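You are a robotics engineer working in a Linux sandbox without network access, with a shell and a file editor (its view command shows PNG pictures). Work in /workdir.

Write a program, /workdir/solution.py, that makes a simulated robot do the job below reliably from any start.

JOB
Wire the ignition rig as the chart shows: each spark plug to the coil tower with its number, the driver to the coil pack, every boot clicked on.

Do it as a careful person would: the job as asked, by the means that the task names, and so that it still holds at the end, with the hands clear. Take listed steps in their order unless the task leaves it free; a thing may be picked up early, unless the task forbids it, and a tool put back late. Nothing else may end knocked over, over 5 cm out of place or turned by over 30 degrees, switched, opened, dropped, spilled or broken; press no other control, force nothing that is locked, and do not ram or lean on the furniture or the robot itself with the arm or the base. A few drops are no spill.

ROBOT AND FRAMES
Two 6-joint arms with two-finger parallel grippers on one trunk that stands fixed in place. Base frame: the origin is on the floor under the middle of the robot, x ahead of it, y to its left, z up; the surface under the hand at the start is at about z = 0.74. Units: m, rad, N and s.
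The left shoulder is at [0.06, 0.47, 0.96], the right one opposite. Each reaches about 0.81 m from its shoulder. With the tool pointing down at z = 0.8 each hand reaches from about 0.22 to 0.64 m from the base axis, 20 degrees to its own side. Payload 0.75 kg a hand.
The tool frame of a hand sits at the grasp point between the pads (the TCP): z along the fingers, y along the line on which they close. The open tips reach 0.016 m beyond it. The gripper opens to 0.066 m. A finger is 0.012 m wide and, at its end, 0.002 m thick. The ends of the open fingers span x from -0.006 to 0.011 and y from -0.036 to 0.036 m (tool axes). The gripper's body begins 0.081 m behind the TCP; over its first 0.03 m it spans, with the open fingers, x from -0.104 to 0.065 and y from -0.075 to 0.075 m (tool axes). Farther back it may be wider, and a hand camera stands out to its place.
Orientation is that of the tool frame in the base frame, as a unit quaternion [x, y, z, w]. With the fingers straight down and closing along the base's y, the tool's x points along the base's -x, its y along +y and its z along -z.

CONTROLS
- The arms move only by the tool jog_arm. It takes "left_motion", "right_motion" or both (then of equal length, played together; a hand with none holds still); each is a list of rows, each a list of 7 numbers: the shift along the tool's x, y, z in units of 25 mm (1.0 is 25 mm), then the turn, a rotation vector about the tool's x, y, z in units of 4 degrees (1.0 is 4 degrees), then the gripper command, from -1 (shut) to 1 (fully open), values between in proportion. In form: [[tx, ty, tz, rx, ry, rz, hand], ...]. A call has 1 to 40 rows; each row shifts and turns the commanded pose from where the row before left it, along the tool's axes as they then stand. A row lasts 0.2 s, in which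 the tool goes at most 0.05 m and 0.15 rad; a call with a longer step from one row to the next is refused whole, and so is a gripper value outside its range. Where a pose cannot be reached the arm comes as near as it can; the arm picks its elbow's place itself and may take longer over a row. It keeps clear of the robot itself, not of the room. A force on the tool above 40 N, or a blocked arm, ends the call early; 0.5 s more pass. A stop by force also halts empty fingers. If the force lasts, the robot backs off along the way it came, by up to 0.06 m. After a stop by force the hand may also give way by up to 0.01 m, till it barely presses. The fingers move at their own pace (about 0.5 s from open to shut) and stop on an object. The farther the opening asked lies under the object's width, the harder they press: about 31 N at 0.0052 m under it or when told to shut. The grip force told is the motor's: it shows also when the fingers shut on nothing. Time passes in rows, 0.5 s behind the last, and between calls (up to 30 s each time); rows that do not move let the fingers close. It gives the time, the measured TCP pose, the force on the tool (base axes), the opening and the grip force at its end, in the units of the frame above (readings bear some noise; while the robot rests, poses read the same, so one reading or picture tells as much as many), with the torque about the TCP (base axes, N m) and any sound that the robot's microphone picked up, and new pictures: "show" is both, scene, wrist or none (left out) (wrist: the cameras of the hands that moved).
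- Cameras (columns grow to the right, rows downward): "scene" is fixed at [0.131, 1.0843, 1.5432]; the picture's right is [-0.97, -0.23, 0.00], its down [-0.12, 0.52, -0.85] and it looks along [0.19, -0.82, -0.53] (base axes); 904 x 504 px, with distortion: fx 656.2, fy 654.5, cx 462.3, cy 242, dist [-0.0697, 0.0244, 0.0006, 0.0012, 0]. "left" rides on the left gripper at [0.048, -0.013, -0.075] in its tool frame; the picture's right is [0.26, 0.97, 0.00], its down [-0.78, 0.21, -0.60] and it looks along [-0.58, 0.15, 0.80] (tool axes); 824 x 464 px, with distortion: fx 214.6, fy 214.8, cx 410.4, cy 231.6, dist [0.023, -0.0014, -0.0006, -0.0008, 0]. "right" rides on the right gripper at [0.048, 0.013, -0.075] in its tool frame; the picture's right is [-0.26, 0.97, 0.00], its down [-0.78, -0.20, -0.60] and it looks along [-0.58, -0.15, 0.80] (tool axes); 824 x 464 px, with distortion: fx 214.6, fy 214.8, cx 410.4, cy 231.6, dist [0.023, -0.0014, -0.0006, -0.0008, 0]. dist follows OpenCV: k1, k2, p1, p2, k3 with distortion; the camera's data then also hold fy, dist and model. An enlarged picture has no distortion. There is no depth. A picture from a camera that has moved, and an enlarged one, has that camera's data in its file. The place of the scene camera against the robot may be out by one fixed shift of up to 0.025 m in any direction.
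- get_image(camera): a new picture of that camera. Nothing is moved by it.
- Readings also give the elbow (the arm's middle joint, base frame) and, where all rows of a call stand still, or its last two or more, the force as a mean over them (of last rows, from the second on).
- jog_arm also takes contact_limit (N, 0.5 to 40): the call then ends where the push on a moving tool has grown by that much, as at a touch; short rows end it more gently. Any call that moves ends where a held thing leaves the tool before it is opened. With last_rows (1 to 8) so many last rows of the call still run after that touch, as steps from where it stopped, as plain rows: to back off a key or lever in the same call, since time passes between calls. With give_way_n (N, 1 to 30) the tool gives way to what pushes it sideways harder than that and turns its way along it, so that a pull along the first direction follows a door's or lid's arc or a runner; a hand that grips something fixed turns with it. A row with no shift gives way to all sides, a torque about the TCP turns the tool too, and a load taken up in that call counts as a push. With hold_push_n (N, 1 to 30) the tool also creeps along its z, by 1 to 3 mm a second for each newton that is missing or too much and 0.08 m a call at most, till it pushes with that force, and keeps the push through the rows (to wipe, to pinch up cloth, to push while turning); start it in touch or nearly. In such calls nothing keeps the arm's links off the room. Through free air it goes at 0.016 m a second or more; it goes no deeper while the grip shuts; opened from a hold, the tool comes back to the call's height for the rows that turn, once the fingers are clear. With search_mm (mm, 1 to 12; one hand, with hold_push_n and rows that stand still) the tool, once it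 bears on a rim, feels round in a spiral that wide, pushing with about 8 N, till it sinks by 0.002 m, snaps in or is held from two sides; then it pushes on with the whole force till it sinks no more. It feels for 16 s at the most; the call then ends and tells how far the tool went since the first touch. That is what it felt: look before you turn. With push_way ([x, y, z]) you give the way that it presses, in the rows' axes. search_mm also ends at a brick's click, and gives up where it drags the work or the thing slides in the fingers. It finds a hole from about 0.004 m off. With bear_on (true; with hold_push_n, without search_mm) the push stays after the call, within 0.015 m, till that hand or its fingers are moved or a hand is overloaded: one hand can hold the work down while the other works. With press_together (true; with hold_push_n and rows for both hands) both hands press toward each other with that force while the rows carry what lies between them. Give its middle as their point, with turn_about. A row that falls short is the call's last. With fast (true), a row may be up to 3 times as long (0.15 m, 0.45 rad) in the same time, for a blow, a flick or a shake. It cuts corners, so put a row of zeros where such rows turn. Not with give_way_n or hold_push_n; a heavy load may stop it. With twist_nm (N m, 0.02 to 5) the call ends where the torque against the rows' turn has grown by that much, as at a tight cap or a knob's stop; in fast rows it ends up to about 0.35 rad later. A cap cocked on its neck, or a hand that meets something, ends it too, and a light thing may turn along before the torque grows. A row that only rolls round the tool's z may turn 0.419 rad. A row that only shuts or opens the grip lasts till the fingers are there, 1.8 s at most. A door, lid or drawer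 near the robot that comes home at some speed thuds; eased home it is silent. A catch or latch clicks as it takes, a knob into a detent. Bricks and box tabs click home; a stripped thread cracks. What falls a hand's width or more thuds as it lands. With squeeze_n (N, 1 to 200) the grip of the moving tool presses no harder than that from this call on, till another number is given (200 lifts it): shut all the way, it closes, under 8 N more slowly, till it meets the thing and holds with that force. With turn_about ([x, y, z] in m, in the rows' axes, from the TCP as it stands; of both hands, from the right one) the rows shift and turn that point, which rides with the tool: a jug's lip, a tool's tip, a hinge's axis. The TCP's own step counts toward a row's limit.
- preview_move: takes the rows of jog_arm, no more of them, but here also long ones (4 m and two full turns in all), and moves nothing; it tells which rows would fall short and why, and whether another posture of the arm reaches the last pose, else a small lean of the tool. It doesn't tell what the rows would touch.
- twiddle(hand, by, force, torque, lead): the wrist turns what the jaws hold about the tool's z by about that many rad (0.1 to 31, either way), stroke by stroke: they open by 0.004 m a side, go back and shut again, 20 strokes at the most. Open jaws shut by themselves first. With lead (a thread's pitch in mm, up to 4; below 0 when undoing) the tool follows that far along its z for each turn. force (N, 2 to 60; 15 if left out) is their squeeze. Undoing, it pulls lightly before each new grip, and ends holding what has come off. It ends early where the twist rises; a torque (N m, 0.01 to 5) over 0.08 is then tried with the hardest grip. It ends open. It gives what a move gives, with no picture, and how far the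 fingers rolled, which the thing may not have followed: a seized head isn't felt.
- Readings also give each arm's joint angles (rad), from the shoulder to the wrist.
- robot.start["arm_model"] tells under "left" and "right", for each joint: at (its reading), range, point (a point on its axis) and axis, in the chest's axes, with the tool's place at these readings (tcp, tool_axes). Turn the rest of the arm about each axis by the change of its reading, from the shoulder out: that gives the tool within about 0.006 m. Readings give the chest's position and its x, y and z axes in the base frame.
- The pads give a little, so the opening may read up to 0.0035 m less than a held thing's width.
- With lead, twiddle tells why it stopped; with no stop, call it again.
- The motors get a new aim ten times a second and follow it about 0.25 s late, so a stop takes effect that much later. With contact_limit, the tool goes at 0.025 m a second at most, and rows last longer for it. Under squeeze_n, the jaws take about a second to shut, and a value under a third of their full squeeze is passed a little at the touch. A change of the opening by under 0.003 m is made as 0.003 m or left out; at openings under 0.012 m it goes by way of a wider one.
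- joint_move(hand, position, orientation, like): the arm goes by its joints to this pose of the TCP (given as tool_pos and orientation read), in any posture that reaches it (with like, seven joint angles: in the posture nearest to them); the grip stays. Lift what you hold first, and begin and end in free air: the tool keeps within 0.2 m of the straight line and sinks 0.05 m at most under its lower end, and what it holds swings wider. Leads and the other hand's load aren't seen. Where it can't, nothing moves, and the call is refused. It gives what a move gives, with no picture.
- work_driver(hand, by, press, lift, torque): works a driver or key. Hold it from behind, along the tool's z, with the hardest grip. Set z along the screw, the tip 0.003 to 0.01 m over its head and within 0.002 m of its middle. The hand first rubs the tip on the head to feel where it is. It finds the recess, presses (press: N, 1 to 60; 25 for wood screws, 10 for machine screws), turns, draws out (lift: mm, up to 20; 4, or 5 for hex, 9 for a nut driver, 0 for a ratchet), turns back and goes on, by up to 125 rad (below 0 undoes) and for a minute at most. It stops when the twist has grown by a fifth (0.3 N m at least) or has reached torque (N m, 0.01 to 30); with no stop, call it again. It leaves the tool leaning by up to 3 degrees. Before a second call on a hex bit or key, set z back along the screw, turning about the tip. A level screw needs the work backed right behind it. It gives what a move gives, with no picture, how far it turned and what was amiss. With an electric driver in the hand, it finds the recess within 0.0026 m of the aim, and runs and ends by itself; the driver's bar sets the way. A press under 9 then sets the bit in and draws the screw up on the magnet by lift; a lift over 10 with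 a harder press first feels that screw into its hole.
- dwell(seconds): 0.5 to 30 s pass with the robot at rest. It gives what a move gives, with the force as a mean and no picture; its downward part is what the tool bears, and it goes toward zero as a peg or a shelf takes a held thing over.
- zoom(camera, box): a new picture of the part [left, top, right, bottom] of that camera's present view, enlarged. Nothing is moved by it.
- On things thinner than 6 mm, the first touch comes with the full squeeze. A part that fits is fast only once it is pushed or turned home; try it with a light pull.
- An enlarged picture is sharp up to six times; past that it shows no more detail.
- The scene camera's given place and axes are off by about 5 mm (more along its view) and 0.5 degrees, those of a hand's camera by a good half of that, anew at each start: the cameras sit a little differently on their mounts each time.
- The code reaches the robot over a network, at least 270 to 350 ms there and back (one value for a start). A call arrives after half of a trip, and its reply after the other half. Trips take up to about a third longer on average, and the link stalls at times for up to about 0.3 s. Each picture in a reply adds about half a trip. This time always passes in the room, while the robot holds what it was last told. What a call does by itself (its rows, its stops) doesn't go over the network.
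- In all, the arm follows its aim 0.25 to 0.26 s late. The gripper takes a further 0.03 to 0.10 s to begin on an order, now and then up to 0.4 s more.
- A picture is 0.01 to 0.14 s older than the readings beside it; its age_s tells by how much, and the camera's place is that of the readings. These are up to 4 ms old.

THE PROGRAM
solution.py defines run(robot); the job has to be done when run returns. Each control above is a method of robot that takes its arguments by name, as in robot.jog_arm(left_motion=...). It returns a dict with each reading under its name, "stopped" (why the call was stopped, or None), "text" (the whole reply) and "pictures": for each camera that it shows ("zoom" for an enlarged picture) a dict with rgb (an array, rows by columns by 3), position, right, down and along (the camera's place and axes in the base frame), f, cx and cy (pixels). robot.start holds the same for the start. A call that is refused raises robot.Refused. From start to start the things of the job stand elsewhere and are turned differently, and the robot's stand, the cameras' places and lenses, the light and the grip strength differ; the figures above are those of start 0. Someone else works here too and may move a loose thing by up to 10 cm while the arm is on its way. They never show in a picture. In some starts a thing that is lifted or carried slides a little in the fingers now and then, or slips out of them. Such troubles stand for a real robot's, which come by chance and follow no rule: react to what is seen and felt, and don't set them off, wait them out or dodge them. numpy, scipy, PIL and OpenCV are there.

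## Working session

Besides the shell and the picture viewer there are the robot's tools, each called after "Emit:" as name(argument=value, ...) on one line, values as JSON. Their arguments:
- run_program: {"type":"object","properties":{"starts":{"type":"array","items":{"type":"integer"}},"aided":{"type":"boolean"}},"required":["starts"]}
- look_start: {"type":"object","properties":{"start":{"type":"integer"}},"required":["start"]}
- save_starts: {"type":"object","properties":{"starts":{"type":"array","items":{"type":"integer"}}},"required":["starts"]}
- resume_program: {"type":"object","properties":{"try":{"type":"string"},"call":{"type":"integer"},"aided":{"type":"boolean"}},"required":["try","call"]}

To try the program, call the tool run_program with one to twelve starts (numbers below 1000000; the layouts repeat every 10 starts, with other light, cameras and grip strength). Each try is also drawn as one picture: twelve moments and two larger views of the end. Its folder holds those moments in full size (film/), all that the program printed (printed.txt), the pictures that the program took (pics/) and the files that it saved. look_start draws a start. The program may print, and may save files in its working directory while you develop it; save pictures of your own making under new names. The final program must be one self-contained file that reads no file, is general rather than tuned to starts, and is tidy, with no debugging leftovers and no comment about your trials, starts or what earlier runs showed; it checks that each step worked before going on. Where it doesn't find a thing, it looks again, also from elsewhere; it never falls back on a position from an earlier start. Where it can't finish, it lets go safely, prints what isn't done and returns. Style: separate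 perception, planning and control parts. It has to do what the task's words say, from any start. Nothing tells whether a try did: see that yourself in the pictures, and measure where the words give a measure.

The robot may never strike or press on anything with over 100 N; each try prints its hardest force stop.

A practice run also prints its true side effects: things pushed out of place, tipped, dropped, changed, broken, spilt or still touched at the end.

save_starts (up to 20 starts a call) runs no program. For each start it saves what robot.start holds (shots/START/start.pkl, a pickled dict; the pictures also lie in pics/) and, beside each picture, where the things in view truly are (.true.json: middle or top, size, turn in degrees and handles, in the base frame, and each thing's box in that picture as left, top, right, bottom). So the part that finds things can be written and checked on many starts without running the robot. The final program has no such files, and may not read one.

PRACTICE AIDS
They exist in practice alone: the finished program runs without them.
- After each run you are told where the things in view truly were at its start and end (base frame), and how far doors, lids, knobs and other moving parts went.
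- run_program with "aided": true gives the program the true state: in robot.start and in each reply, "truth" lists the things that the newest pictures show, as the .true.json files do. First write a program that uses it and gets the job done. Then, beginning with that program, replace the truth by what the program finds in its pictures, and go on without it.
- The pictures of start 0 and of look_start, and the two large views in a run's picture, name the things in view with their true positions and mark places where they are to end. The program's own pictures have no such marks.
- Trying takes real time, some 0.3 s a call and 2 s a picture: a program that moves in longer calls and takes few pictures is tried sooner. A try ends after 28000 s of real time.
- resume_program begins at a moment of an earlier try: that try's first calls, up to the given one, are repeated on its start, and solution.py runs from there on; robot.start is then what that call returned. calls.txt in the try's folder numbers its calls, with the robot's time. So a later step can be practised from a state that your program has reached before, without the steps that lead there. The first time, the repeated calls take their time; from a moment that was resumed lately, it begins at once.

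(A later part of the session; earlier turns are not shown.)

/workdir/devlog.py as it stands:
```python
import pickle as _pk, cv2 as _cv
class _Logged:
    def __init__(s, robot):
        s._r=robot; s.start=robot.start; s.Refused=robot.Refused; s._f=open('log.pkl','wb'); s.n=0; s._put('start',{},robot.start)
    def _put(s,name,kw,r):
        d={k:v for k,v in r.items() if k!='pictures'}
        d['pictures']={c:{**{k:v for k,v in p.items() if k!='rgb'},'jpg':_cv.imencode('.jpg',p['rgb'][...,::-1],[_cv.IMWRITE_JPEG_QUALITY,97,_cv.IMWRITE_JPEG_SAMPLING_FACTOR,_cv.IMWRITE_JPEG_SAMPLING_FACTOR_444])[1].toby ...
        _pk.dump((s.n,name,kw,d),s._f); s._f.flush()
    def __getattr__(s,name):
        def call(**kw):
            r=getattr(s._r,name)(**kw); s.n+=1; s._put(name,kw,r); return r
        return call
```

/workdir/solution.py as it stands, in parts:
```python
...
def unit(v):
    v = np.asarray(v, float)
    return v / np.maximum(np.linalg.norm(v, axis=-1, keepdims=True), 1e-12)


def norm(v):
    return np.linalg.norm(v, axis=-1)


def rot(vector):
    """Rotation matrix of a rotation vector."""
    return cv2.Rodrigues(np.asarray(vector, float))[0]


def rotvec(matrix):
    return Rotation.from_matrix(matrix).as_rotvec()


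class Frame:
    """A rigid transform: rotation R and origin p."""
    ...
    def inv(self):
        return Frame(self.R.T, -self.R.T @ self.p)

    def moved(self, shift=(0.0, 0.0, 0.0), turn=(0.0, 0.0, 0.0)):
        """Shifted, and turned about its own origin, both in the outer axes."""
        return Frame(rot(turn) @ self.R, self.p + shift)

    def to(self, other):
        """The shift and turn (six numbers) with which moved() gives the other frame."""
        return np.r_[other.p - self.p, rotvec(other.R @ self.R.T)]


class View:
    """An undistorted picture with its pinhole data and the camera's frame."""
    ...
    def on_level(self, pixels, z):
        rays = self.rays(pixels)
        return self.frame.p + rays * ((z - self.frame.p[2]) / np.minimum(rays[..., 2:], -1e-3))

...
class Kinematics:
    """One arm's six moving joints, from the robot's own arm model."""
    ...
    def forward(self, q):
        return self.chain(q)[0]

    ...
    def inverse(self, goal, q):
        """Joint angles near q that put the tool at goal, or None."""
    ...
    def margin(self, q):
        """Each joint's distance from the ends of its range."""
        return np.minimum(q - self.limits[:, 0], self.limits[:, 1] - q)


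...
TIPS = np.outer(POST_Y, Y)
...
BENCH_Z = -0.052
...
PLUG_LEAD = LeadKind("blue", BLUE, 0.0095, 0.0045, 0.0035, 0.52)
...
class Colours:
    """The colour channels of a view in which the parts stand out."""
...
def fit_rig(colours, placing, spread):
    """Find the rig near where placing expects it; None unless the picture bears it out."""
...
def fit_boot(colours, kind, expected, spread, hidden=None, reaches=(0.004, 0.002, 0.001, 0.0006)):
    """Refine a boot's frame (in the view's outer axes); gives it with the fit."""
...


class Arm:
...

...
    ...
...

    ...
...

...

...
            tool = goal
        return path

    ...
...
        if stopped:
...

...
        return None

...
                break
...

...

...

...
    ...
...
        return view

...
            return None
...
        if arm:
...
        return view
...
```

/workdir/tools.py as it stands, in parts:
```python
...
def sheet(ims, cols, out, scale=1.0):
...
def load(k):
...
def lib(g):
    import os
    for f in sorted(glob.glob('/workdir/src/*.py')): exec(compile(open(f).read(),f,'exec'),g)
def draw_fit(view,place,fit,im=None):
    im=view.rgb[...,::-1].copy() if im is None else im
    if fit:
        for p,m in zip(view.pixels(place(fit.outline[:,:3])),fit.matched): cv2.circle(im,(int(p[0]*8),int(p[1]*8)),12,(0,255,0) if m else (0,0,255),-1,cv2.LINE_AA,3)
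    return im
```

```bash
cd /workdir
cat > src/e_calibration.py <<'E'


# ======================================================================================
# Perception: where the rig, the hands and the cameras truly are
# ======================================================================================

HANDS = ("left", "right")
SIDE = {"left": 1, "right": -1}


def read_tool(reply, hand):
    return Frame(Rotation.from_quat(reply[hand + "_orientation"]).as_matrix(), reply[hand + "_tool_pos"])


def carried(lever):
    """How a shift and turn about one point moves a frame that lies at lever from it."""
    return np.block([[np.eye(3), np.cross(lever, np.eye(3))], [np.zeros((3, 3)), np.eye(3)]])


class Calibration:
    """Learns the rig's place and the errors of joints and cameras from sightings of the rig."""

    ARM_SIGMA = ([0.002] * 3 + [0.003] * 3                  # seat of the shoulder
                 + [0.025] * 3 + [0.08] * 3                 # zero of each joint
                 + [0.015] * 2                              # sag of shoulder and elbow
                 + [0.0025] * 3 + [0.005] * 3)              # seat of the hand camera
    PARTS = {"rig": slice(0, 4), "scene": slice(4, 10), "left": slice(10, 30), "right": slice(30, 50)}
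    SIGMA = np.array([0.04, 0.04, 0.012, 0.12] + [0.016] * 3 + [0.009] * 3 + ARM_SIGMA * 2)
    LEFT_OVER = np.diag([0.0005] * 3 + [0.003] * 3) ** 2

    def __init__(self, start):
        chest = Frame(np.array(start["chest axes"], float).T, start["chest position"])
        self.kinematics = {h: Kinematics(start["arm_model"][h], chest) for h in HANDS}
        self.mounts = {h: self.kinematics[h].tool.inv() @ View(start["pictures"][h]).frame for h in HANDS}
        self.scene = View(start["pictures"]["scene"]).frame
        self.begin(Frame())

    def begin(self, rough_rig):
        self.rough_rig, self.sightings = rough_rig, []
        self.values, self.cover = np.zeros(len(self.SIGMA)), np.diag(self.SIGMA ** 2)

    @property
    def rig(self):
        return self.rough_rig.moved(self.values[:3], Z * self.values[3])

    def mount(self, hand):
        errors = self.values[self.PARTS[hand]]
        return self.mounts[hand].moved(errors[14:17], errors[17:20])

    def _seat(self, hand):
        errors, shoulder = self.values[self.PARTS[hand]], Frame(p=self.kinematics[hand].points[1])
        return shoulder.moved(errors[:3], errors[3:6]) @ shoulder.inv()

    @staticmethod
    def _sag(q):
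        """Rough shares of the arm's weight on shoulder and elbow, as columns by joint."""
        sag = np.zeros((6, 2))
        sag[1, 0], sag[2, 1] = np.sin(q[1]) - 0.6, np.sin(q[1] + q[2]) - 0.9
        return sag

    def true_joints(self, hand, q):
        errors = self.values[self.PARTS[hand]]
        return q + errors[6:12] + self._sag(q) @ errors[12:14]

    def tool(self, hand, q):
        """The tool's true frame, in the rig's, at these joint readings."""
        return self.rig.inv() @ self._seat(hand) @ self.kinematics[hand].forward(self.true_joints(hand, q))

    def joints(self, hand, tool, near):
        """The joint readings at which the tool truly has this frame, or None."""
        goal = self._seat(hand).inv() @ self.rig @ tool
        true = self.kinematics[hand].inverse(goal, self.true_joints(hand, near))
        if true is None:
            return None
        q = 2 * true - self.true_joints(hand, true)
        return q + true - self.true_joints(hand, q)

    def camera(self, name, q):
        """A camera's true frame in the rig's."""
        if name == "scene":
            errors = self.values[self.PARTS[name]]
            return self.rig.inv() @ self.scene.moved(errors[:3], errors[3:])
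        return self.tool(name, q) @ self.mount(name)

    def _slopes(self, name, q):
        rig = self.rig
        eye = rig(self.camera(name, q).p)
        slopes = np.zeros((6, len(self.values)))
        slopes[:, :4] = -carried(eye - rig.p)[:, [0, 1, 2, 5]]
        if name == "scene":
            slopes[:, self.PARTS[name]] = np.eye(6)
        else:
            tool, jacobian = self.kinematics[name].jacobian(self.true_joints(name, q))
            joints = carried(eye - tool.p) @ jacobian
            slopes[:, self.PARTS[name]] = np.hstack([carried(eye - self.kinematics[name].points[1]), joints,
                                                     joints @ self._sag(q), np.kron(np.eye(2), tool.R)])
        return np.kron(np.eye(2), rig.R.T) @ slopes

    def sight(self, name, q, colours):
        """Fit the rig in a picture and learn from it; gives the camera's frame or None."""
        expected, slopes = self.camera(name, q), self._slopes(name, q)
        spread = slopes @ self.cover @ slopes.T + 4 * self.LEFT_OVER
        fit = fit_rig(colours, lambda x: expected.moved(x[:3], x[3:]).inv(), spread)
        if fit is None or fit.surprise > 40:
            return None
        seen = expected.moved(fit.x[:3], fit.x[3:])
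        if fit.matched.sum() >= 60 and fit.spots >= 1:
            weight = np.linalg.inv(np.linalg.inv(fit.information / 9 + np.eye(6)) + self.LEFT_OVER)
            self.sightings.append((name, q, seen, weight))
            self._solve()
        return seen

    def _solve(self):
        for _ in range(3):
            normal, pull = np.diag(self.SIGMA ** -2.0), -self.values / self.SIGMA ** 2
            for name, q, seen, weight in self.sightings:
                slopes, miss = self._slopes(name, q), self.camera(name, q).to(seen)
                normal, pull = normal + slopes.T @ weight @ slopes, pull + slopes.T @ weight @ miss
            self.cover = np.linalg.inv(normal)
            self.values = self.values + self.cover @ pull

    def sightings_by(self, name):
        return sum(sighting[0] == name for sighting in self.sightings)


def rough_rig_frame(view, bench_z):
    """The rig's frame as the red engine cover shows it, or None."""
    colours = Colours(view)
    red = (colours.r > 1.8 * colours.g + 8) & (colours.r > 1.8 * colours.b + 8)
    red = cv2.morphologyEx(red.astype(np.uint8), cv2.MORPH_CLOSE, np.ones((7, 7)))
    count, labels = cv2.connectedComponents(red)
    for label in np.argsort(-np.bincount(labels.ravel())[1:])[:5] + 1:
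        pixels = np.argwhere(labels == label)[:, ::-1]
        points = view.on_level(pixels, bench_z + 0.108)[:, :2]
        corners = cv2.boxPoints(cv2.minAreaRect((points * 1000).astype(np.float32))) / 1000
        short, long = sorted((corners[1] - corners[0], corners[2] - corners[1]), key=norm)
        if 0.22 < norm(long) < 0.33 and 0.04 < norm(short) < 0.12:
            left = np.r_[unit(long) * np.sign(long[1]), 0]
            cover = Frame(np.column_stack([np.cross(left, Z), left, Z]), [*corners.mean(axis=0), bench_z])
            return cover @ Frame(p=(-0.108, -0.205, -BENCH_Z))
    return None
E
cat > src/m_arm.py <<'E'


# ======================================================================================
# Control: arms and cameras
# ======================================================================================

FULL_OPENING = 0.066


class StepFailed(Exception):
    """A step did not work out; the message says which."""


class Arm:
    """Moves one arm to true poses in the rig's frame, allowing for its joints' friction."""

    def __init__(self, robot, hand, calibration):
        self.robot, self.hand, self.calibration = robot, hand, calibration
        self.kinematics = calibration.kinematics[hand]
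        self.lag_rising = np.array([0.003, 0.012, 0.010, 0.004, 0.004, 0.004])
        self.lag_falling = -np.array([0.003, 0.024, 0.012, 0.004, 0.004, 0.004])
        self.opening = FULL_OPENING
        self.heard = ""
        self.take(robot.start)
        self.aim = self.q.copy()
        self.trim = np.zeros(6)

    def take(self, reply):
        """Take over the readings of a reply."""
        q = np.array(reply[self.hand + "_joint angles"], float)[Kinematics.MOVING]
        tool, jacobian = self.kinematics.jacobian(q)
        weighted = jacobian.T * np.repeat([50.0, 0.5], 3)
        miss = tool.to(read_tool(reply, self.hand))
        self.q = q + np.linalg.solve(weighted @ jacobian + np.eye(6), weighted @ miss)
        self.width = reply[self.hand + "_grip_width"]
        self.force = self.calibration.rig.R.T @ reply[self.hand + "_wrist_force"]

    @property
    def tool(self):
        """The tool's true frame, trimmed by the latest close look at the rig."""
        return self.calibration.tool(self.hand, self.q).moved(self.trim[:3], self.trim[3:])

    def solve(self, tool, near=None):
        """Joint readings within their ranges for a true tool frame, or None."""
        untrimmed = tool.moved(-self.trim[:3], -self.trim[3:])
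        q = self.calibration.joints(self.hand, untrimmed, self.q if near is None else near)
        return q if q is not None and self.kinematics.margin(q).min() > 0.02 else None

    def line_to(self, goals, step):
        """Joint readings along straight lines through the goals."""
        path, tool = [self.q], self.tool
        for goal in goals:
            way = tool.to(goal)
            count = int(np.ceil(max(norm(way[:3]) / step, norm(way[3:]) / (4 * step), 1e-6)))
            for share in np.arange(1, count + 1) / count:
                q = self.solve(tool.moved(way[:3] * share, way[3:] * share), path[-1])
                if q is not None:
                    path.append(q)
                elif share == 1:
                    raise StepFailed(f"the {self.hand} arm does not reach")
            tool = goal
        return path

    def move(self, *goals, step=0.03, rest=0):
        self.follow(self.line_to(goals, step), rest)

    def follow(self, path, rest=0):
        """Run along a joint path, aiming ahead by what each joint trails in its direction."""
        lag, aims = self.aim - self.q, []
        for before, q in zip(path, path[1:]):
            change = q - before
            lag = np.where(change > 6e-4, self.lag_rising, np.where(change < -6e-4, self.lag_falling, lag))
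            aims.append(q + lag)
        stopped = self.send(aims, rest)
        if stopped:
            raise StepFailed(f"the {self.hand} arm was stopped: {stopped}")
        lag = np.clip(self.aim - self.q, -0.04, 0.04)
        share = np.where(np.abs(change) > 0.004, 0.7, 0.4)
        self.lag_rising += (change > 6e-4) * share * (lag - self.lag_rising)
        self.lag_falling += (change < -6e-4) * share * (lag - self.lag_falling)

    def send(self, aims, rest=0):
        """Command the motors through these joint aims; gives why it stopped, or None."""
        rows, grip = [], 2 * self.opening / FULL_OPENING - 1
        for aim in aims:
            way = self.kinematics.forward(self.aim).to(self.kinematics.forward(aim))
            count = int(max(norm(way[:3]) / 0.042, norm(way[3:]) / 0.13, np.abs(aim - self.aim).max() / 0.2)) + 1
            frames = [self.kinematics.forward(q) for q in np.linspace(self.aim, aim, count + 1)]
            for before, after in zip(frames, frames[1:]):
                local = before.inv() @ after
                rows.append([*(local.p / 0.025).tolist(), *(np.degrees(rotvec(local.R)) / 4).tolist(), grip])
            self.aim = aim
        rows += [[0.0] * 6 + [grip]] * rest
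        for first in range(0, len(rows), 40):
            reply = self.robot.jog_arm(**{self.hand + "_motion": rows[first:first + 40]})
            self.take(reply)
            self.heard += reply["text"]
            if reply["stopped"]:
                self.aim = self.q.copy()
                return reply["stopped"]
        return None

    def settle(self, goal, within=0.0008, tries=4):
        """Correct what is left after a move."""
        for _ in range(tries):
            if norm(goal.p - self.tool.p) < within:
                break
            self.move(goal)

    def set_opening(self, opening):
        self.opening = opening
        self.send([], rest=3)


class Cameras:
    """Takes pictures whose frames are given in the rig's frame."""

    def __init__(self, robot, calibration, arms):
        self.robot, self.calibration, self.arms = robot, calibration, arms
        self.lenses = robot.start["pictures"]

    def frame(self, name):
        if name == "scene":
            return self.calibration.camera(name, None)
        return self.arms[name].tool @ self.calibration.mount(name)

    def look(self, name, points, margin=0.0):
        """An enlarged picture that just holds these points."""
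        lens = self.lenses[name]
        size = np.array(lens["rgb"].shape[1::-1], float)
        local = self.frame(name).inv()(np.atleast_2d(points))
        flat = local[:, :2] / np.maximum(local[:, 2:], 0.02)
        square = np.minimum(np.sum(flat ** 2, axis=1, keepdims=True), 5.0)
        k1, k2 = lens["dist"][:2] if lens.get("dist") is not None else (0.0, 0.0)
        pixels = (lens["cx"], lens["cy"]) + lens["f"] * flat * (1 + k1 * square + k2 * square ** 2)
        border = margin * lens["f"] / np.maximum(local[:, 2:], 0.02)
        low, high = (pixels - border).min(axis=0).clip(0, size), (pixels + border).max(axis=0).clip(0, size)
        half = size / 2 * np.clip(((high - low) / size).max(), 1 / 6, 1)
        middle = np.clip((low + high) / 2, half, size - half)
        box = np.rint(np.r_[middle - half, middle + half]).astype(int).tolist()
        view = View(self.robot.zoom(camera=name, box=box)["pictures"]["zoom"])
        if name in self.arms:
            arm = self.arms[name]
            q = arm.kinematics.inverse(view.frame @ self.calibration.mounts[name].inv(), arm.q)
            arm.q = arm.q if q is None else q
        view.frame = self.frame(name)
        return view

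    def sight_rig(self, name, points, margin=0.02):
        """Look at a part of the rig and set the camera's frame right by it; the view or None."""
        view, arm = self.look(name, points, margin), self.arms.get(name)
        seen = self.calibration.sight(name, arm.q if arm else None, Colours(view))
        if seen is None:
            return None
        view.frame = seen
        if arm:
            arm.trim = self.calibration.tool(name, arm.q).to(seen @ self.calibration.mount(name).inv())
        return view
E
cat > exp.py <<'E'
DOWN=np.diag([-1.,1,-1])
def ori(pitch,yaw=0,roll=0): return Rotation.from_euler('ZXY',[yaw,roll,-pitch],degrees=True).as_matrix()@DOWN
np.set_printoptions(precision=1,suppress=True,linewidth=200)
def setup(robot):
    cal=Calibration(robot.start); arms={h:Arm(robot,h,cal) for h in HANDS}; cams=Cameras(robot,cal,arms)
    for h,a in arms.items():
        s=SIDE[h]; a.move(Frame(ori(0),[.36,.35*s,1.02]),Frame(ori(0,20*s),[.34,.58*s,.92]))
    r=robot.get_image(camera='scene')
    rough=rough_rig_frame(View(r['pictures']['scene']),0.74); print('rough',rough.p*1e3,np.degrees(rotvec(rough.R)))
    cal.begin(rough)
    print(cams.sight_rig('scene',TIPS,0.06) is not None, cal.rig.p*1e3,np.degrees(rotvec(cal.rig.R)))
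    for h,a in arms.items():
        s=SIDE[h]; y0=0.13 if s>0 else -0.11
        a.move(Frame(ori(0),[-.16,.35*s,.22]))
        for p,o in [((-.07,y0,.22),(0,0,0)),((-.06,y0-.06*s,.12),(30,0,-20*s)),((-.06,y0+.12*s,.12),(20,-35*s,0)),((-.03,y0+.06*s,.14),(0,70*s,0)),((-.05,y0+.1*s,.08),(35,0,0))]:
            a.trim[:]=0
            a.move(Frame(ori(*o),p),rest=1)
            v=cams.sight_rig(h,[(0,p[1]-p[2]-.04,0),(0,p[1]+p[2]+.04,0),(.05,p[1],.04),(.03,p[1],-.05)])
            print(h,v is not None,a.trim*1e3,cal.values[cal.PARTS[h]]*1e3)
        a.trim[:]=0
        a.move(Frame(ori(0),[-.16,.35*s,.15]))
    print(cal.rig.p*1e3,np.degrees(rotvec(cal.rig.R)),cal.values[4:10]*1e3)
    return cal,arms,cams,r['truth']
def run(robot):
    robot=_Logged(robot)
    cal,arms,cams,truth=setup(robot)
    if isinstance(truth,dict): print(list(truth)); truth=truth.get('things') or truth['scene']
    boots=[t for t in truth if t['name']=='blue lead boot' and t['centre'][1]>0]
    b=max(boots,key=lambda t:t['centre'][0]); a=arms['left']; kind=PLUG_LEAD
    R=rot(Z*np.radians((b['yaw']+90)%180))
    boot=cal.rig.inv()@Frame(R,np.array(b['centre'])+R[:,0]*.023)
    G=Frame(ori(30),[-.018,0,0])@Frame(p=[0,0,-.010])
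    a.opening=0.04
    for up in(0.07,0.03):
        a.move((boot@G).moved([0,0,up]),rest=1)
        v=cams.look('left',boot([[0,0,0],[-.046,0,0]]),.03)
        nb,fit=fit_boot(Colours(v),kind,boot,np.diag([.005]*3+[.1]*3)**2)
        print('boot',boot.p*1e3,nb.p*1e3,nb.R[:,0]*57,fit.matched.sum(),len(fit.matched))
        boot=Frame(rot(Z*np.arctan2(nb.R[1,0],nb.R[0,0])),nb.p)
    a.move((boot@G).moved([0,0,.012]),step=.01); print(a.tool.to(boot@G)*1e3,a.force)
    a.move(boot@G,step=.006); print(a.tool.to(boot@G)*1e3,a.force)
    cams.look('left',boot([[0,0,0],[-.046,0,0]]),.02)
    a.set_opening(0); print('width',a.width,a.tool.to(boot@G)*1e3)
    held=G.inv()
    def inhand(held):
        v=cams.look('left',(a.tool@held)([[0,0,0],[-.046,0,0]]),.015); v.frame=cal.mount('left')
        nb,fit=fit_boot(Colours(v),kind,held,np.diag([.004]*3+[.1]*3)**2)
        print(robot.n,'held',nb.p*1e3,nb.R[:,0]*57.3,fit.matched.sum(),len(fit.matched),'nominal',G.inv().p*1e3,a.width); return nb
    held=inhand(held)
    a.move(a.tool.moved([0,0,.08])); held=inhand(held); robot.get_image(camera='scene')
    post=3
    for p in[(-.05,0,.04),(-.05,0,0),(-.03,0,0),(-.008,0,0)]:
        goal=Frame(p=TIPS[post]+p)@held.inv()
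        a.move(goal,step=.03 if p[2] else .008,rest=1); print(a.tool.to(goal)*1e3,a.force)
        v=cams.sight_rig('left',TIPS[post]+[(0,-.07,0),(0,.07,0),(.05,0,.04),(.03,0,-.05)]); print(robot.n,v is not None,a.trim*1e3)
        held=inhand(held); robot.get_image(camera='scene')
    a.settle(Frame(p=TIPS[post]+p)@held.inv())
    cams.look('scene',TIPS[post],.04)
    q0=a.q.copy(); aim0=a.aim.copy(); t0=a.tool
    for k in range(1,22):
        q=a.solve(t0.moved([.002*k,0,0])); a.heard=''
        st=a.send([aim0+q-q0])
        print(k*2,((a.tool@held).p-TIPS[post])*1e3,t0.to(a.tool)[3:]*57.3,a.force,(a.aim-a.q)*1e3,st,[l for l in a.heard.split('\n') if 'click' in l or 'sound' in l])
        if st or 'click' in a.heard: break
    print(a.heard)
    held=inhand(held); cams.look('scene',TIPS[post],.04)
    v=cams.sight_rig('left',TIPS[post]+[(0,-.07,0),(0,.07,0),(.05,0,.04),(.03,0,-.05)]); print(robot.n,v is not None,a.trim*1e3,((a.tool@held).p-TIPS[post])*1e3)
    a.send([a.q]); a.set_opening(.032); a.move(a.tool@Frame(p=[0,0,-.06])); cams.look('left',TIPS[post],.04); cams.look('scene',TIPS[post],.04)
    a.move(Frame(ori(0),[-.16,.45,.15])); robot.get_image(camera='scene')
E
cat devlog.py src/*.py exp.py > solution.py
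```

```text
(no output)
```

Emit:
run_program(starts=[12], aided=true)

```text
start 12: the program ran to its end; ended at 115 s after 85 calls; force stops 1, the hardest at 40 N; side effects: none; picture: runs/005_start12/film.png
truly, at the start (base frame, m): blue lead middle [0.265, -0.033, 0.745]; blue lead boot middle [0.264, 0.24, 0.749], turned 0.0 degrees; blue lead boot middle [0.267, -0.306, 0.749], turned 180.0 degrees; blue lead middle [0.314, 0.089, 0.745]; blue lead boot middle [0.319, 0.362, 0.749], turned -1.0 degrees; blue lead boot middle [0.308, -0.184, 0.749], turned 179.0 degrees; blue lead middle [0.347, 0.017, 0.745]; blue lead boot middle [0.347, 0.289, 0.749], turned 0.0 degrees; blue lead boot middle [0.347, -0.257, 0.749], turned -180.0 degrees; blue lead middle [0.466, 0.099, 0.745]; blue lead boot middle [0.467, 0.372, 0.749], turned 0.0 degrees; blue lead boot middle [0.466, -0.174, 0.749], turned 180.0 degrees; yellow lead middle [0.438, -0.143, 0.746]; yellow lead boot middle [0.442, 0.019, 0.751], turned 179.0 degrees; yellow lead boot middle [0.434, -0.307, 0.751], turned 179.0 degrees
truly, at the end (base frame, m): blue lead middle [0.265, -0.033, 0.745]; blue lead boot middle [0.264, 0.24, 0.749], turned 0.0 degrees; blue lead boot middle [0.267, -0.306, 0.749], turned 180.0 degrees; blue lead middle [0.314, 0.089, 0.745]; blue lead boot middle [0.319, 0.362, 0.749], turned -1.0 degrees; blue lead boot middle [0.308, -0.184, 0.749], turned 179.0 degrees; blue lead middle [0.332, 0.014, 0.745]; blue lead boot middle [0.348, 0.286, 0.749], turned -5.0 degrees; blue lead boot middle [0.346, -0.259, 0.749], turned -172.0 degrees; blue lead middle [0.392, -0.027, 0.765]; blue lead boot middle [0.482, 0.089, 0.797], turned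 106.0 degrees; blue lead boot middle [0.505, -0.235, 0.749], turned -147.0 degrees; yellow lead middle [0.411, -0.19, 0.746]; yellow lead boot middle [0.348, -0.041, 0.752], turned -108.0 degrees; yellow lead boot middle [0.445, -0.348, 0.751], turned 5.0 degrees
.1] [ 0.  -0.  -0.1] [-4.7  5.6 -3.6] [ -2.8 -24.2  -7.7  -1.9  -0.1  -5.8] None []
8 [-2.7 -1.8  5. ] [-0.4 -0.1 -0.3] [-6.8 10.3 -3.1] [ -2.  -19.9   3.   -7.8  -3.6   5.1] None []
10 [-1.9 -1.8  6.1] [-0.6  0.2 -0.1] [-11.2  15.2  -2.7] [ -2.  -16.    1.8 -14.7  -6.7   6.3] None []
12 [-0.8 -2.6  8. ] [-0.7  0.2 -0.1] [-12.3  14.9  -1.9] [ -3.9 -11.2  -0.7 -16.   -7.3   4.6] None []
14 [-0.4 -3.3  8.7] [-0.9  0.3 -0.1] [-17.6  21.2  -1.5] [ -5.6  -7.2  -4.5 -20.3  -7.1   4.3] None []
16 [ 0.1 -3.7  9.1] [-0.9  0.5  0. ] [-20.1  22.9  -0.7] [ -7.6  -5.   -6.3 -23.3  -9.4   2. ] None []
18 [ 0.9 -3.7  9.3] [-0.9  0.5  0.2] [-23.6  23.5   0.3] [ -9.1  -3.7  -7.5 -25.3 -12.8  -0.9] None []
20 [ 1.8 -4.1  9.5] [-1.   0.6  0.4] [-25.5  24.5   2.6] [-10.6  -2.7  -8.3 -27.9 -14.6  -3.1] None []
22 [ 2.1 -3.9  9. ] [-0.9  0.7  0.4] [-26.   25.5   2. ] [-12.7   0.2 -15.4 -27.7 -14.2  -7.3] None []
24 [ 3.7 -3.9  8.7] [-0.8  0.8  0.3] [-24.8  25.    3.2] [-13.2  -0.2 -15.9 -28.  -15.2  -5.7] None []
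26 [ 6.4 -3.7  8. ] [-0.8  0.8  0.4] [-28.   27.3   2.9] [-11.8  -2.9 -12.8 -28.5 -15.5  -4.8] None []
28 [ 6.4 -3.1  8.1] [-0.7  0.9  0.6] [-2.8  1.9  1.6] [0. 0. 0. 0. 0. 0.] stopped in row 1 (left hand): the force on the tool passed its limit at 40 N (the readings are from after the stop); the commanded pose is now the measured one []
time_s: 104.6
left_tool_pos: [0.4831, 0.0865, 0.8114]
left_orientation: [0.15, 0.939, 0.22, 0.219]
left_wrist_force: [-2.8, 1.9, 1.6]
left_torque: [-0.09, -0.19, -0.08]
left_grip_width: 0.0163
left_gripper_force: 27.3
left_joint angles: [0.944, 0.96, 0.0, 0.988, -0.663, 1.271, 0.855]
left_elbow: [0.224, 0.243, 1.0832]
right_tool_pos: [0.327, -0.3571, 0.9465]
right_orientation: [0.006, 0.999, 0.034, 0.007]
right_wrist_force: [-2.9, -2.3, -2.0]
right_torque: [0.17, -0.14, 0.0]
right_grip_width: 0.066
right_gripper_force: 0.0
right_joint angles: [0.36, -0.173, 0.0, 2.155, 0.065, 1.122, 0.344]
right_elbow: [0.067, -0.467, 1.266]
left joints allow a turn about the tool's z of: [3.84, -2.094]
chest position: [-0.0002, -0.0002, 0.9598]
chest axes: [[1.0, 0.0, 0.0002], [0.0, 1.0, 0.0], [-0.0002, 0.0, 1.0]]
stops so far: 1, the hardest at 40 N
stopped in row 1 (left hand): the force on the tool passed its limit at 40 N (the readings are from after the stop); the commanded pose is now the measured one
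76 held [-20.3   2.4  18.2] [-50.8   5.7  25.8] 11 79 nominal [-15.6   0.   19. ] 0.0163
78 True [-1.1  0.7 -0.7 -0.3  3.3  2.1] [ 7.1 -1.9  6.7]
```

```bash
cd /workdir; head -42 runs/005_start12/printed.txt | cut -c1-230; cat >> tools.py <<'E'
def pics(L,lo=0,hi=10**9):
    out=[]
    for n,name,kw,r in L:
        if lo<=n<=hi:
            for c,p in r['pictures'].items():
                im=p['rgb'][...,::-1].copy(); cv2.putText(im,f"{n} {kw.get('camera',c)}",(6,30),0,1,(0,0,255),2); out.append(im)
    return out
E
python3 -c "
from tools import *
L=load(5); p=pics(L,30); print(len(p)); sheet(p[:24],4,'view/a.jpg',.5)"
```

```text
rough [516.2  29.6 792. ] [0.  0.  0.3]
True [501.8  -2.5 797.7] [ 0.  0. -0.]
left True [ 0.1  0.1 -0.  -0.3  0.3  0.1] [  0.1   0.2   0.   -0.2   0.    0.3 -21.5  -8.8  -5.1  73.4 -35.  104.3   0.3  -0.2  -0.1   0.2  -0.1   0.4   0.2  -0.4]
left True [ 0.3 -0.1  0.3  0.4  2.7 -1.6] [  0.    0.2   0.3  -1.    0.9   0.2 -15.8  -1.3   1.2  66.3 -50.  108.8   3.8   3.4  -1.4  -0.3   0.5   1.9   4.   -0.3]
left True [ 0.2 -0.1  0.3 -0.2  3.8 -0.7] [  0.    0.2   0.3  -1.5   1.1   0.2 -14.6  -5.4   4.5  64.8 -45.1 110.9   0.9   1.4  -2.1  -0.9   0.4   5.    3.2  -0.2]
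left True [-0.1  1.  -0.4 -2.9 -2.7 -0. ] [  0.    0.2   0.3  -1.5   1.1   0.2 -14.6  -5.4   4.5  64.8 -45.1 110.9   0.9   1.4  -2.1  -0.9   0.4   5.    3.2  -0.2]
left True [ 0.1 -0.3  0.1  0.8  2.   0.1] [  0.    0.2   0.3  -1.8   1.4   0.2 -15.7  -4.8   4.6  64.7 -46.1 109.6  -0.2   3.4  -2.2  -0.7   0.1   4.8   3.7  -0.2]
right True [ 0.2  0.1  0.1 -0.5  0.7 -0.1] [  0.3   0.4   0.2  -0.2   0.    0.1   4.    8.6  -3.4 -55.4  21.1  28.8  -0.3  -0.1  -0.4   0.6  -0.3   0.5   0.1  -0. ]
right True [ 0.2 -0.2 -0.2  0.9  1.1  1.5] [  0.5   0.4   0.   -0.6  -0.5   0.1   4.2   5.1  -0.6 -53.4  23.8  31.   -6.3  -4.2   0.6  -0.4  -0.1  -0.6   0.3   0.2]
right True [ 0.4 -0.5  0.1  1.7  2.4  2. ] [  0.5   0.3   0.2  -0.6  -0.4   0.    3.2   8.2  -2.7 -53.4  23.2  30.2  -4.5  -3.5   1.4  -0.3  -0.5  -1.    0.6   0.2]
right True [-0.4  0.4  0.2 -2.1 -5.6 -0.2] [  0.7   0.2   0.   -1.2  -1.    0.1   4.    4.5   0.7 -54.4  25.2  33.7  -1.9  -3.6   2.7  -0.1  -1.   -2.5   0.3   0.3]
right True [ 0.2 -0.   0.1 -0.1  0.8  0.7] [  0.7   0.2   0.1  -1.2  -1.    0.1   4.4   4.3   1.  -54.5  25.5  34.2  -1.6  -2.9   2.8  -0.1  -0.9  -2.7   0.4   0.3]
[493.9 -17.9 791.1] [ 0.   0.  -0.7] [-11.2  -5.5 -18.2  -4.3   6.1  -9.3]
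boot [-31.9 412.5 -42.1] [-16.6 406.6 -43.4] [20.6 53.  -3.7] 10 76
boot [-16.6 406.6 -43.4] [-15.4 398.9 -41.6] [22.2 52.5 -1.6] 13 78
[  2.9  -0.2 -11.2  -6.3  -4.9   1.4] [-0.9  0.5  4.1]
[-1.5  3.1 -1.6  5.7  6.9  2.5] [-11.7   5.    5.7]
width 0.0175 [-3.1  3.7 -1.6  9.7 14.5  1.9]
37 held [-18.7   0.7  17. ] [-49.3   3.   29. ] 10 72 nominal [-15.6   0.   19. ] 0.0175
39 held [-21.6   2.4  17.7] [-51.6   4.1  24.6] 56 80 nominal [-15.6   0.   19. ] 0.0175
[ -3.1  -5.    1.8  -9.9  10.1 -12.2] [-8.8 14.6  1.9]
42 True [-0.6 -0.2 -0.5 -0.4  2.2  0.3]
43 held [-21.    2.4  16.9] [-51.    4.7  25.7] 53 78 nominal [-15.6   0.   19. ] 0.0175
[-2.3 -0.8 -2.7 -7.6  9.4  9.6] [-8.6 16.7  2.9]
46 True [-0.3  0.5 -0.6 -2.   5.   0.1]
47 held [-18.9   1.9  15.1] [-50.1   5.9  27.2] 28 79 nominal [-15.6   0.   19. ] 0.0175
[-1.4  0.5  0.8 -3.   4.2  0.3] [-10.3  15.1   2.6]
50 True [-0.7  0.7 -0.8 -1.7  4.5  0.1]
51 held [-18.8   1.1  15.2] [-49.8   4.8  27.9] 33 77 nominal [-15.6   0.   19. ] 0.0175
[ 0.4 -1.5  0.1 -2.9 -4.7  2. ] [-10.8  16.    3.1]
54 True [-1.3  0.6 -0.8  2.   3.6  2.5]
55 held [-20.1   1.8  16.5] [-50.8   5.1  26. ] 18 78 nominal [-15.6   0.   19. ] 0.0175
2 [-7.9 -0.2 -0.6] [-0.  -0.1 -0. ] [ 4.5 -6.7 -4.9] [ -0.4 -33.7   8.8  -3.5  -4.3  -0.8] None []
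4 [-7.8 -0.2 -0.4] [-0.  -0.  -0.1] [-1.4  1.  -4.4] [ -3.2 -28.8  -0.2  -3.   -2.3  -5.2] None []
6 [-6.2  0.8  0.1] [ 0.  -0.  -0.1] [-4.7  5.6 -3.6] [ -2.8 -24.2  -7.7  -1.9  -0.1  -5.8] None []
8 [-2.7 -1.8  5. ] [-0.4 -0.1 -0.3] [-6.8 10.3 -3.1] [ -2.  -19.9   3.   -7.8  -3.6   5.1] None []
10 [-1.9 -1.8  6.1] [-0.6  0.2 -0.1] [-11.2  15.2  -2.7] [ -2.  -16.    1.8 -14.7  -6.7   6.3] None []
12 [-0.8 -2.6  8. ] [-0.7  0.2 -0.1] [-12.3  14.9  -1.9] [ -3.9 -11.2  -0.7 -16.   -7.3   4.6] None []
14 [-0.4 -3.3  8.7] [-0.9  0.3 -0.1] [-17.6  21.2  -1.5] [ -5.6  -7.2  -4.5 -20.3  -7.1   4.3] None []
16 [ 0.1 -3.7  9.1] [-0.9  0.5  0. ] [-20.1  22.9  -0.7] [ -7.6  -5.   -6.3 -23.3  -9.4   2. ] None []
18 [ 0.9 -3.7  9.3] [-0.9  0.5  0.2] [-23.6  23.5   0.3] [ -9.1  -3.7  -7.5 -25.3 -12.8  -0.9] None []
20 [ 1.8 -4.1  9.5] [-1.   0.6  0.4] [-25.5  24.5   2.6] [-10.6  -2.7  -8.3 -27.9 -14.6  -3.1] None []
25
```

View /workdir/view/a.jpg

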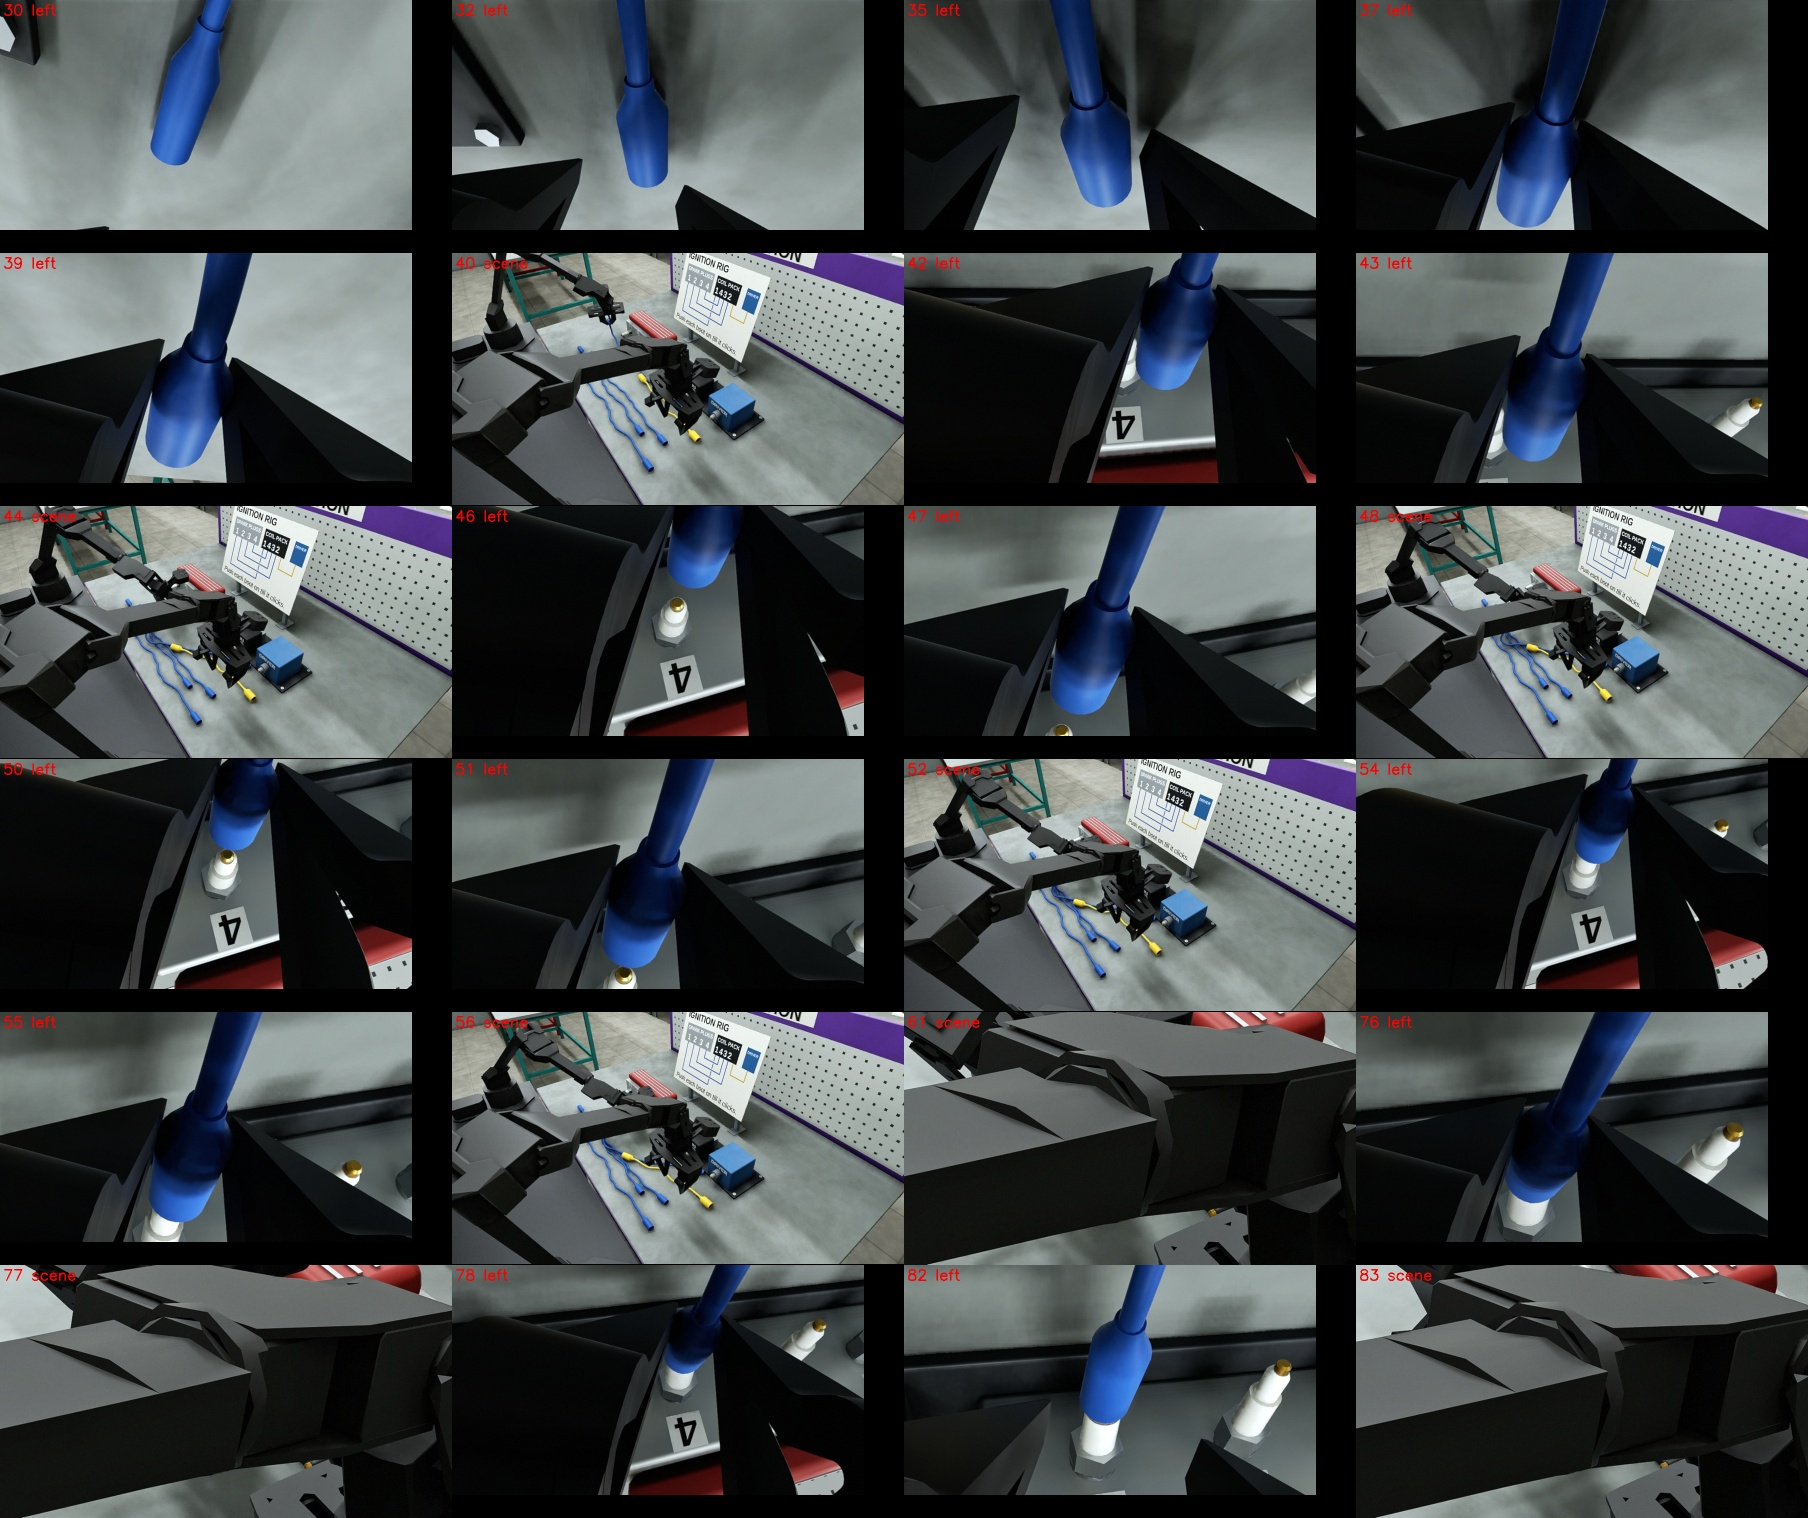

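```bash
cd /workdir; cat >> tools.py <<'E'
class Replay:
    """feeds a logged run back to the program (open loop)"""
    class Refused(Exception): pass
    def __init__(s,k):
        s.L=load(k); s.n=0; s.start=s.L[0][3]
    def __getattr__(s,name):
        def call(**kw):
            s.n+=1; e=s.L[s.n]; assert e[1]==name,(s.n,e[1],name); return e[3]
        return call
E
cat > t9.py <<'E'
from tools import *
lib(globals()); exec(open('exp.py').read())
import io,contextlib
R=Replay(5)
with contextlib.redirect_stdout(io.StringIO()): cal,arms,cams,truth=setup(R)
a=arms['left']; ims=[]
G=Frame(ori(30),[-.018,0,0])@Frame(p=[0,0,-.010])
for n in(30,32,35,39,51,76,82):
    v=View(R.L[n][3]['pictures']['zoom']); m=max(i for i in range(n) if R.L[i][1]=='jog_arm'); a.take(R.L[m][3]); v.frame=cams.frame('left')
    b=Frame(rot(Z*np.pi/2),[-.032,.4125,-.042]) if n<36 else a.tool@G.inv() if n<80 else Frame(p=[.011,.1,0])
    for rep in range(3): b,fit=fit_boot(Colours(v),PLUG_LEAD,b,np.diag([.002]*3+[.03]*3)**2)
    print(n,b.p*1e3,b.R[:,0]*57.3,fit.matched.sum(),'held',(a.tool.inv()@b).p*1e3,(a.tool.inv()@b).R[:,0]*57.3)
    ims.append(draw_fit(v,v.frame.inv()@b,fit)[:,200:650])
ims.append(R.L[-1][3]['pictures']['scene']['rgb'][150:380,250:475,::-1].repeat(2,0).repeat(2,1))
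sheet(ims,4,'view/a.jpg')
E
python3 t9.py
```

```text
30 [-26.7 418.9 -37.6] [ 1.8 57.2 -2.6] 8 held [12.1 -2.6 80.2] [-48.2  -2.3  31. ]
32 [-26.7 403.1 -39.9] [-0.6 57.1  5.2] 61 held [ 1.2  9.6 38.4] [-48.4  21.6  21.8]
35 [-26.4 403.2 -40.5] [-0.6 57.1  4.4] 66 held [-17.   14.5  20.3] [-47.6  22.9  22.1]
39 [-11.4 405.1  39.8] [18.6 53.8  7. ] 56 held [-25.    3.1  22.2] [-52.9   3.3  21.8]
51 [-20.8 100.4  -2.4] [57.  -3.9  4. ] 56 held [-24.1   2.9  21.1] [-52.3   3.8  23.1]
76 [11.2 98.9  0.8] [ 55.9   0.8 -12.5] 44 held [-19.4   1.6  25.8] [-44.9   1.2  35.6]
82 [12.4 98.9  0.5] [ 56.4  -0.2 -10. ] 72 held [-17.3   1.9  91.4] [-46.3   1.3  33.8]
```

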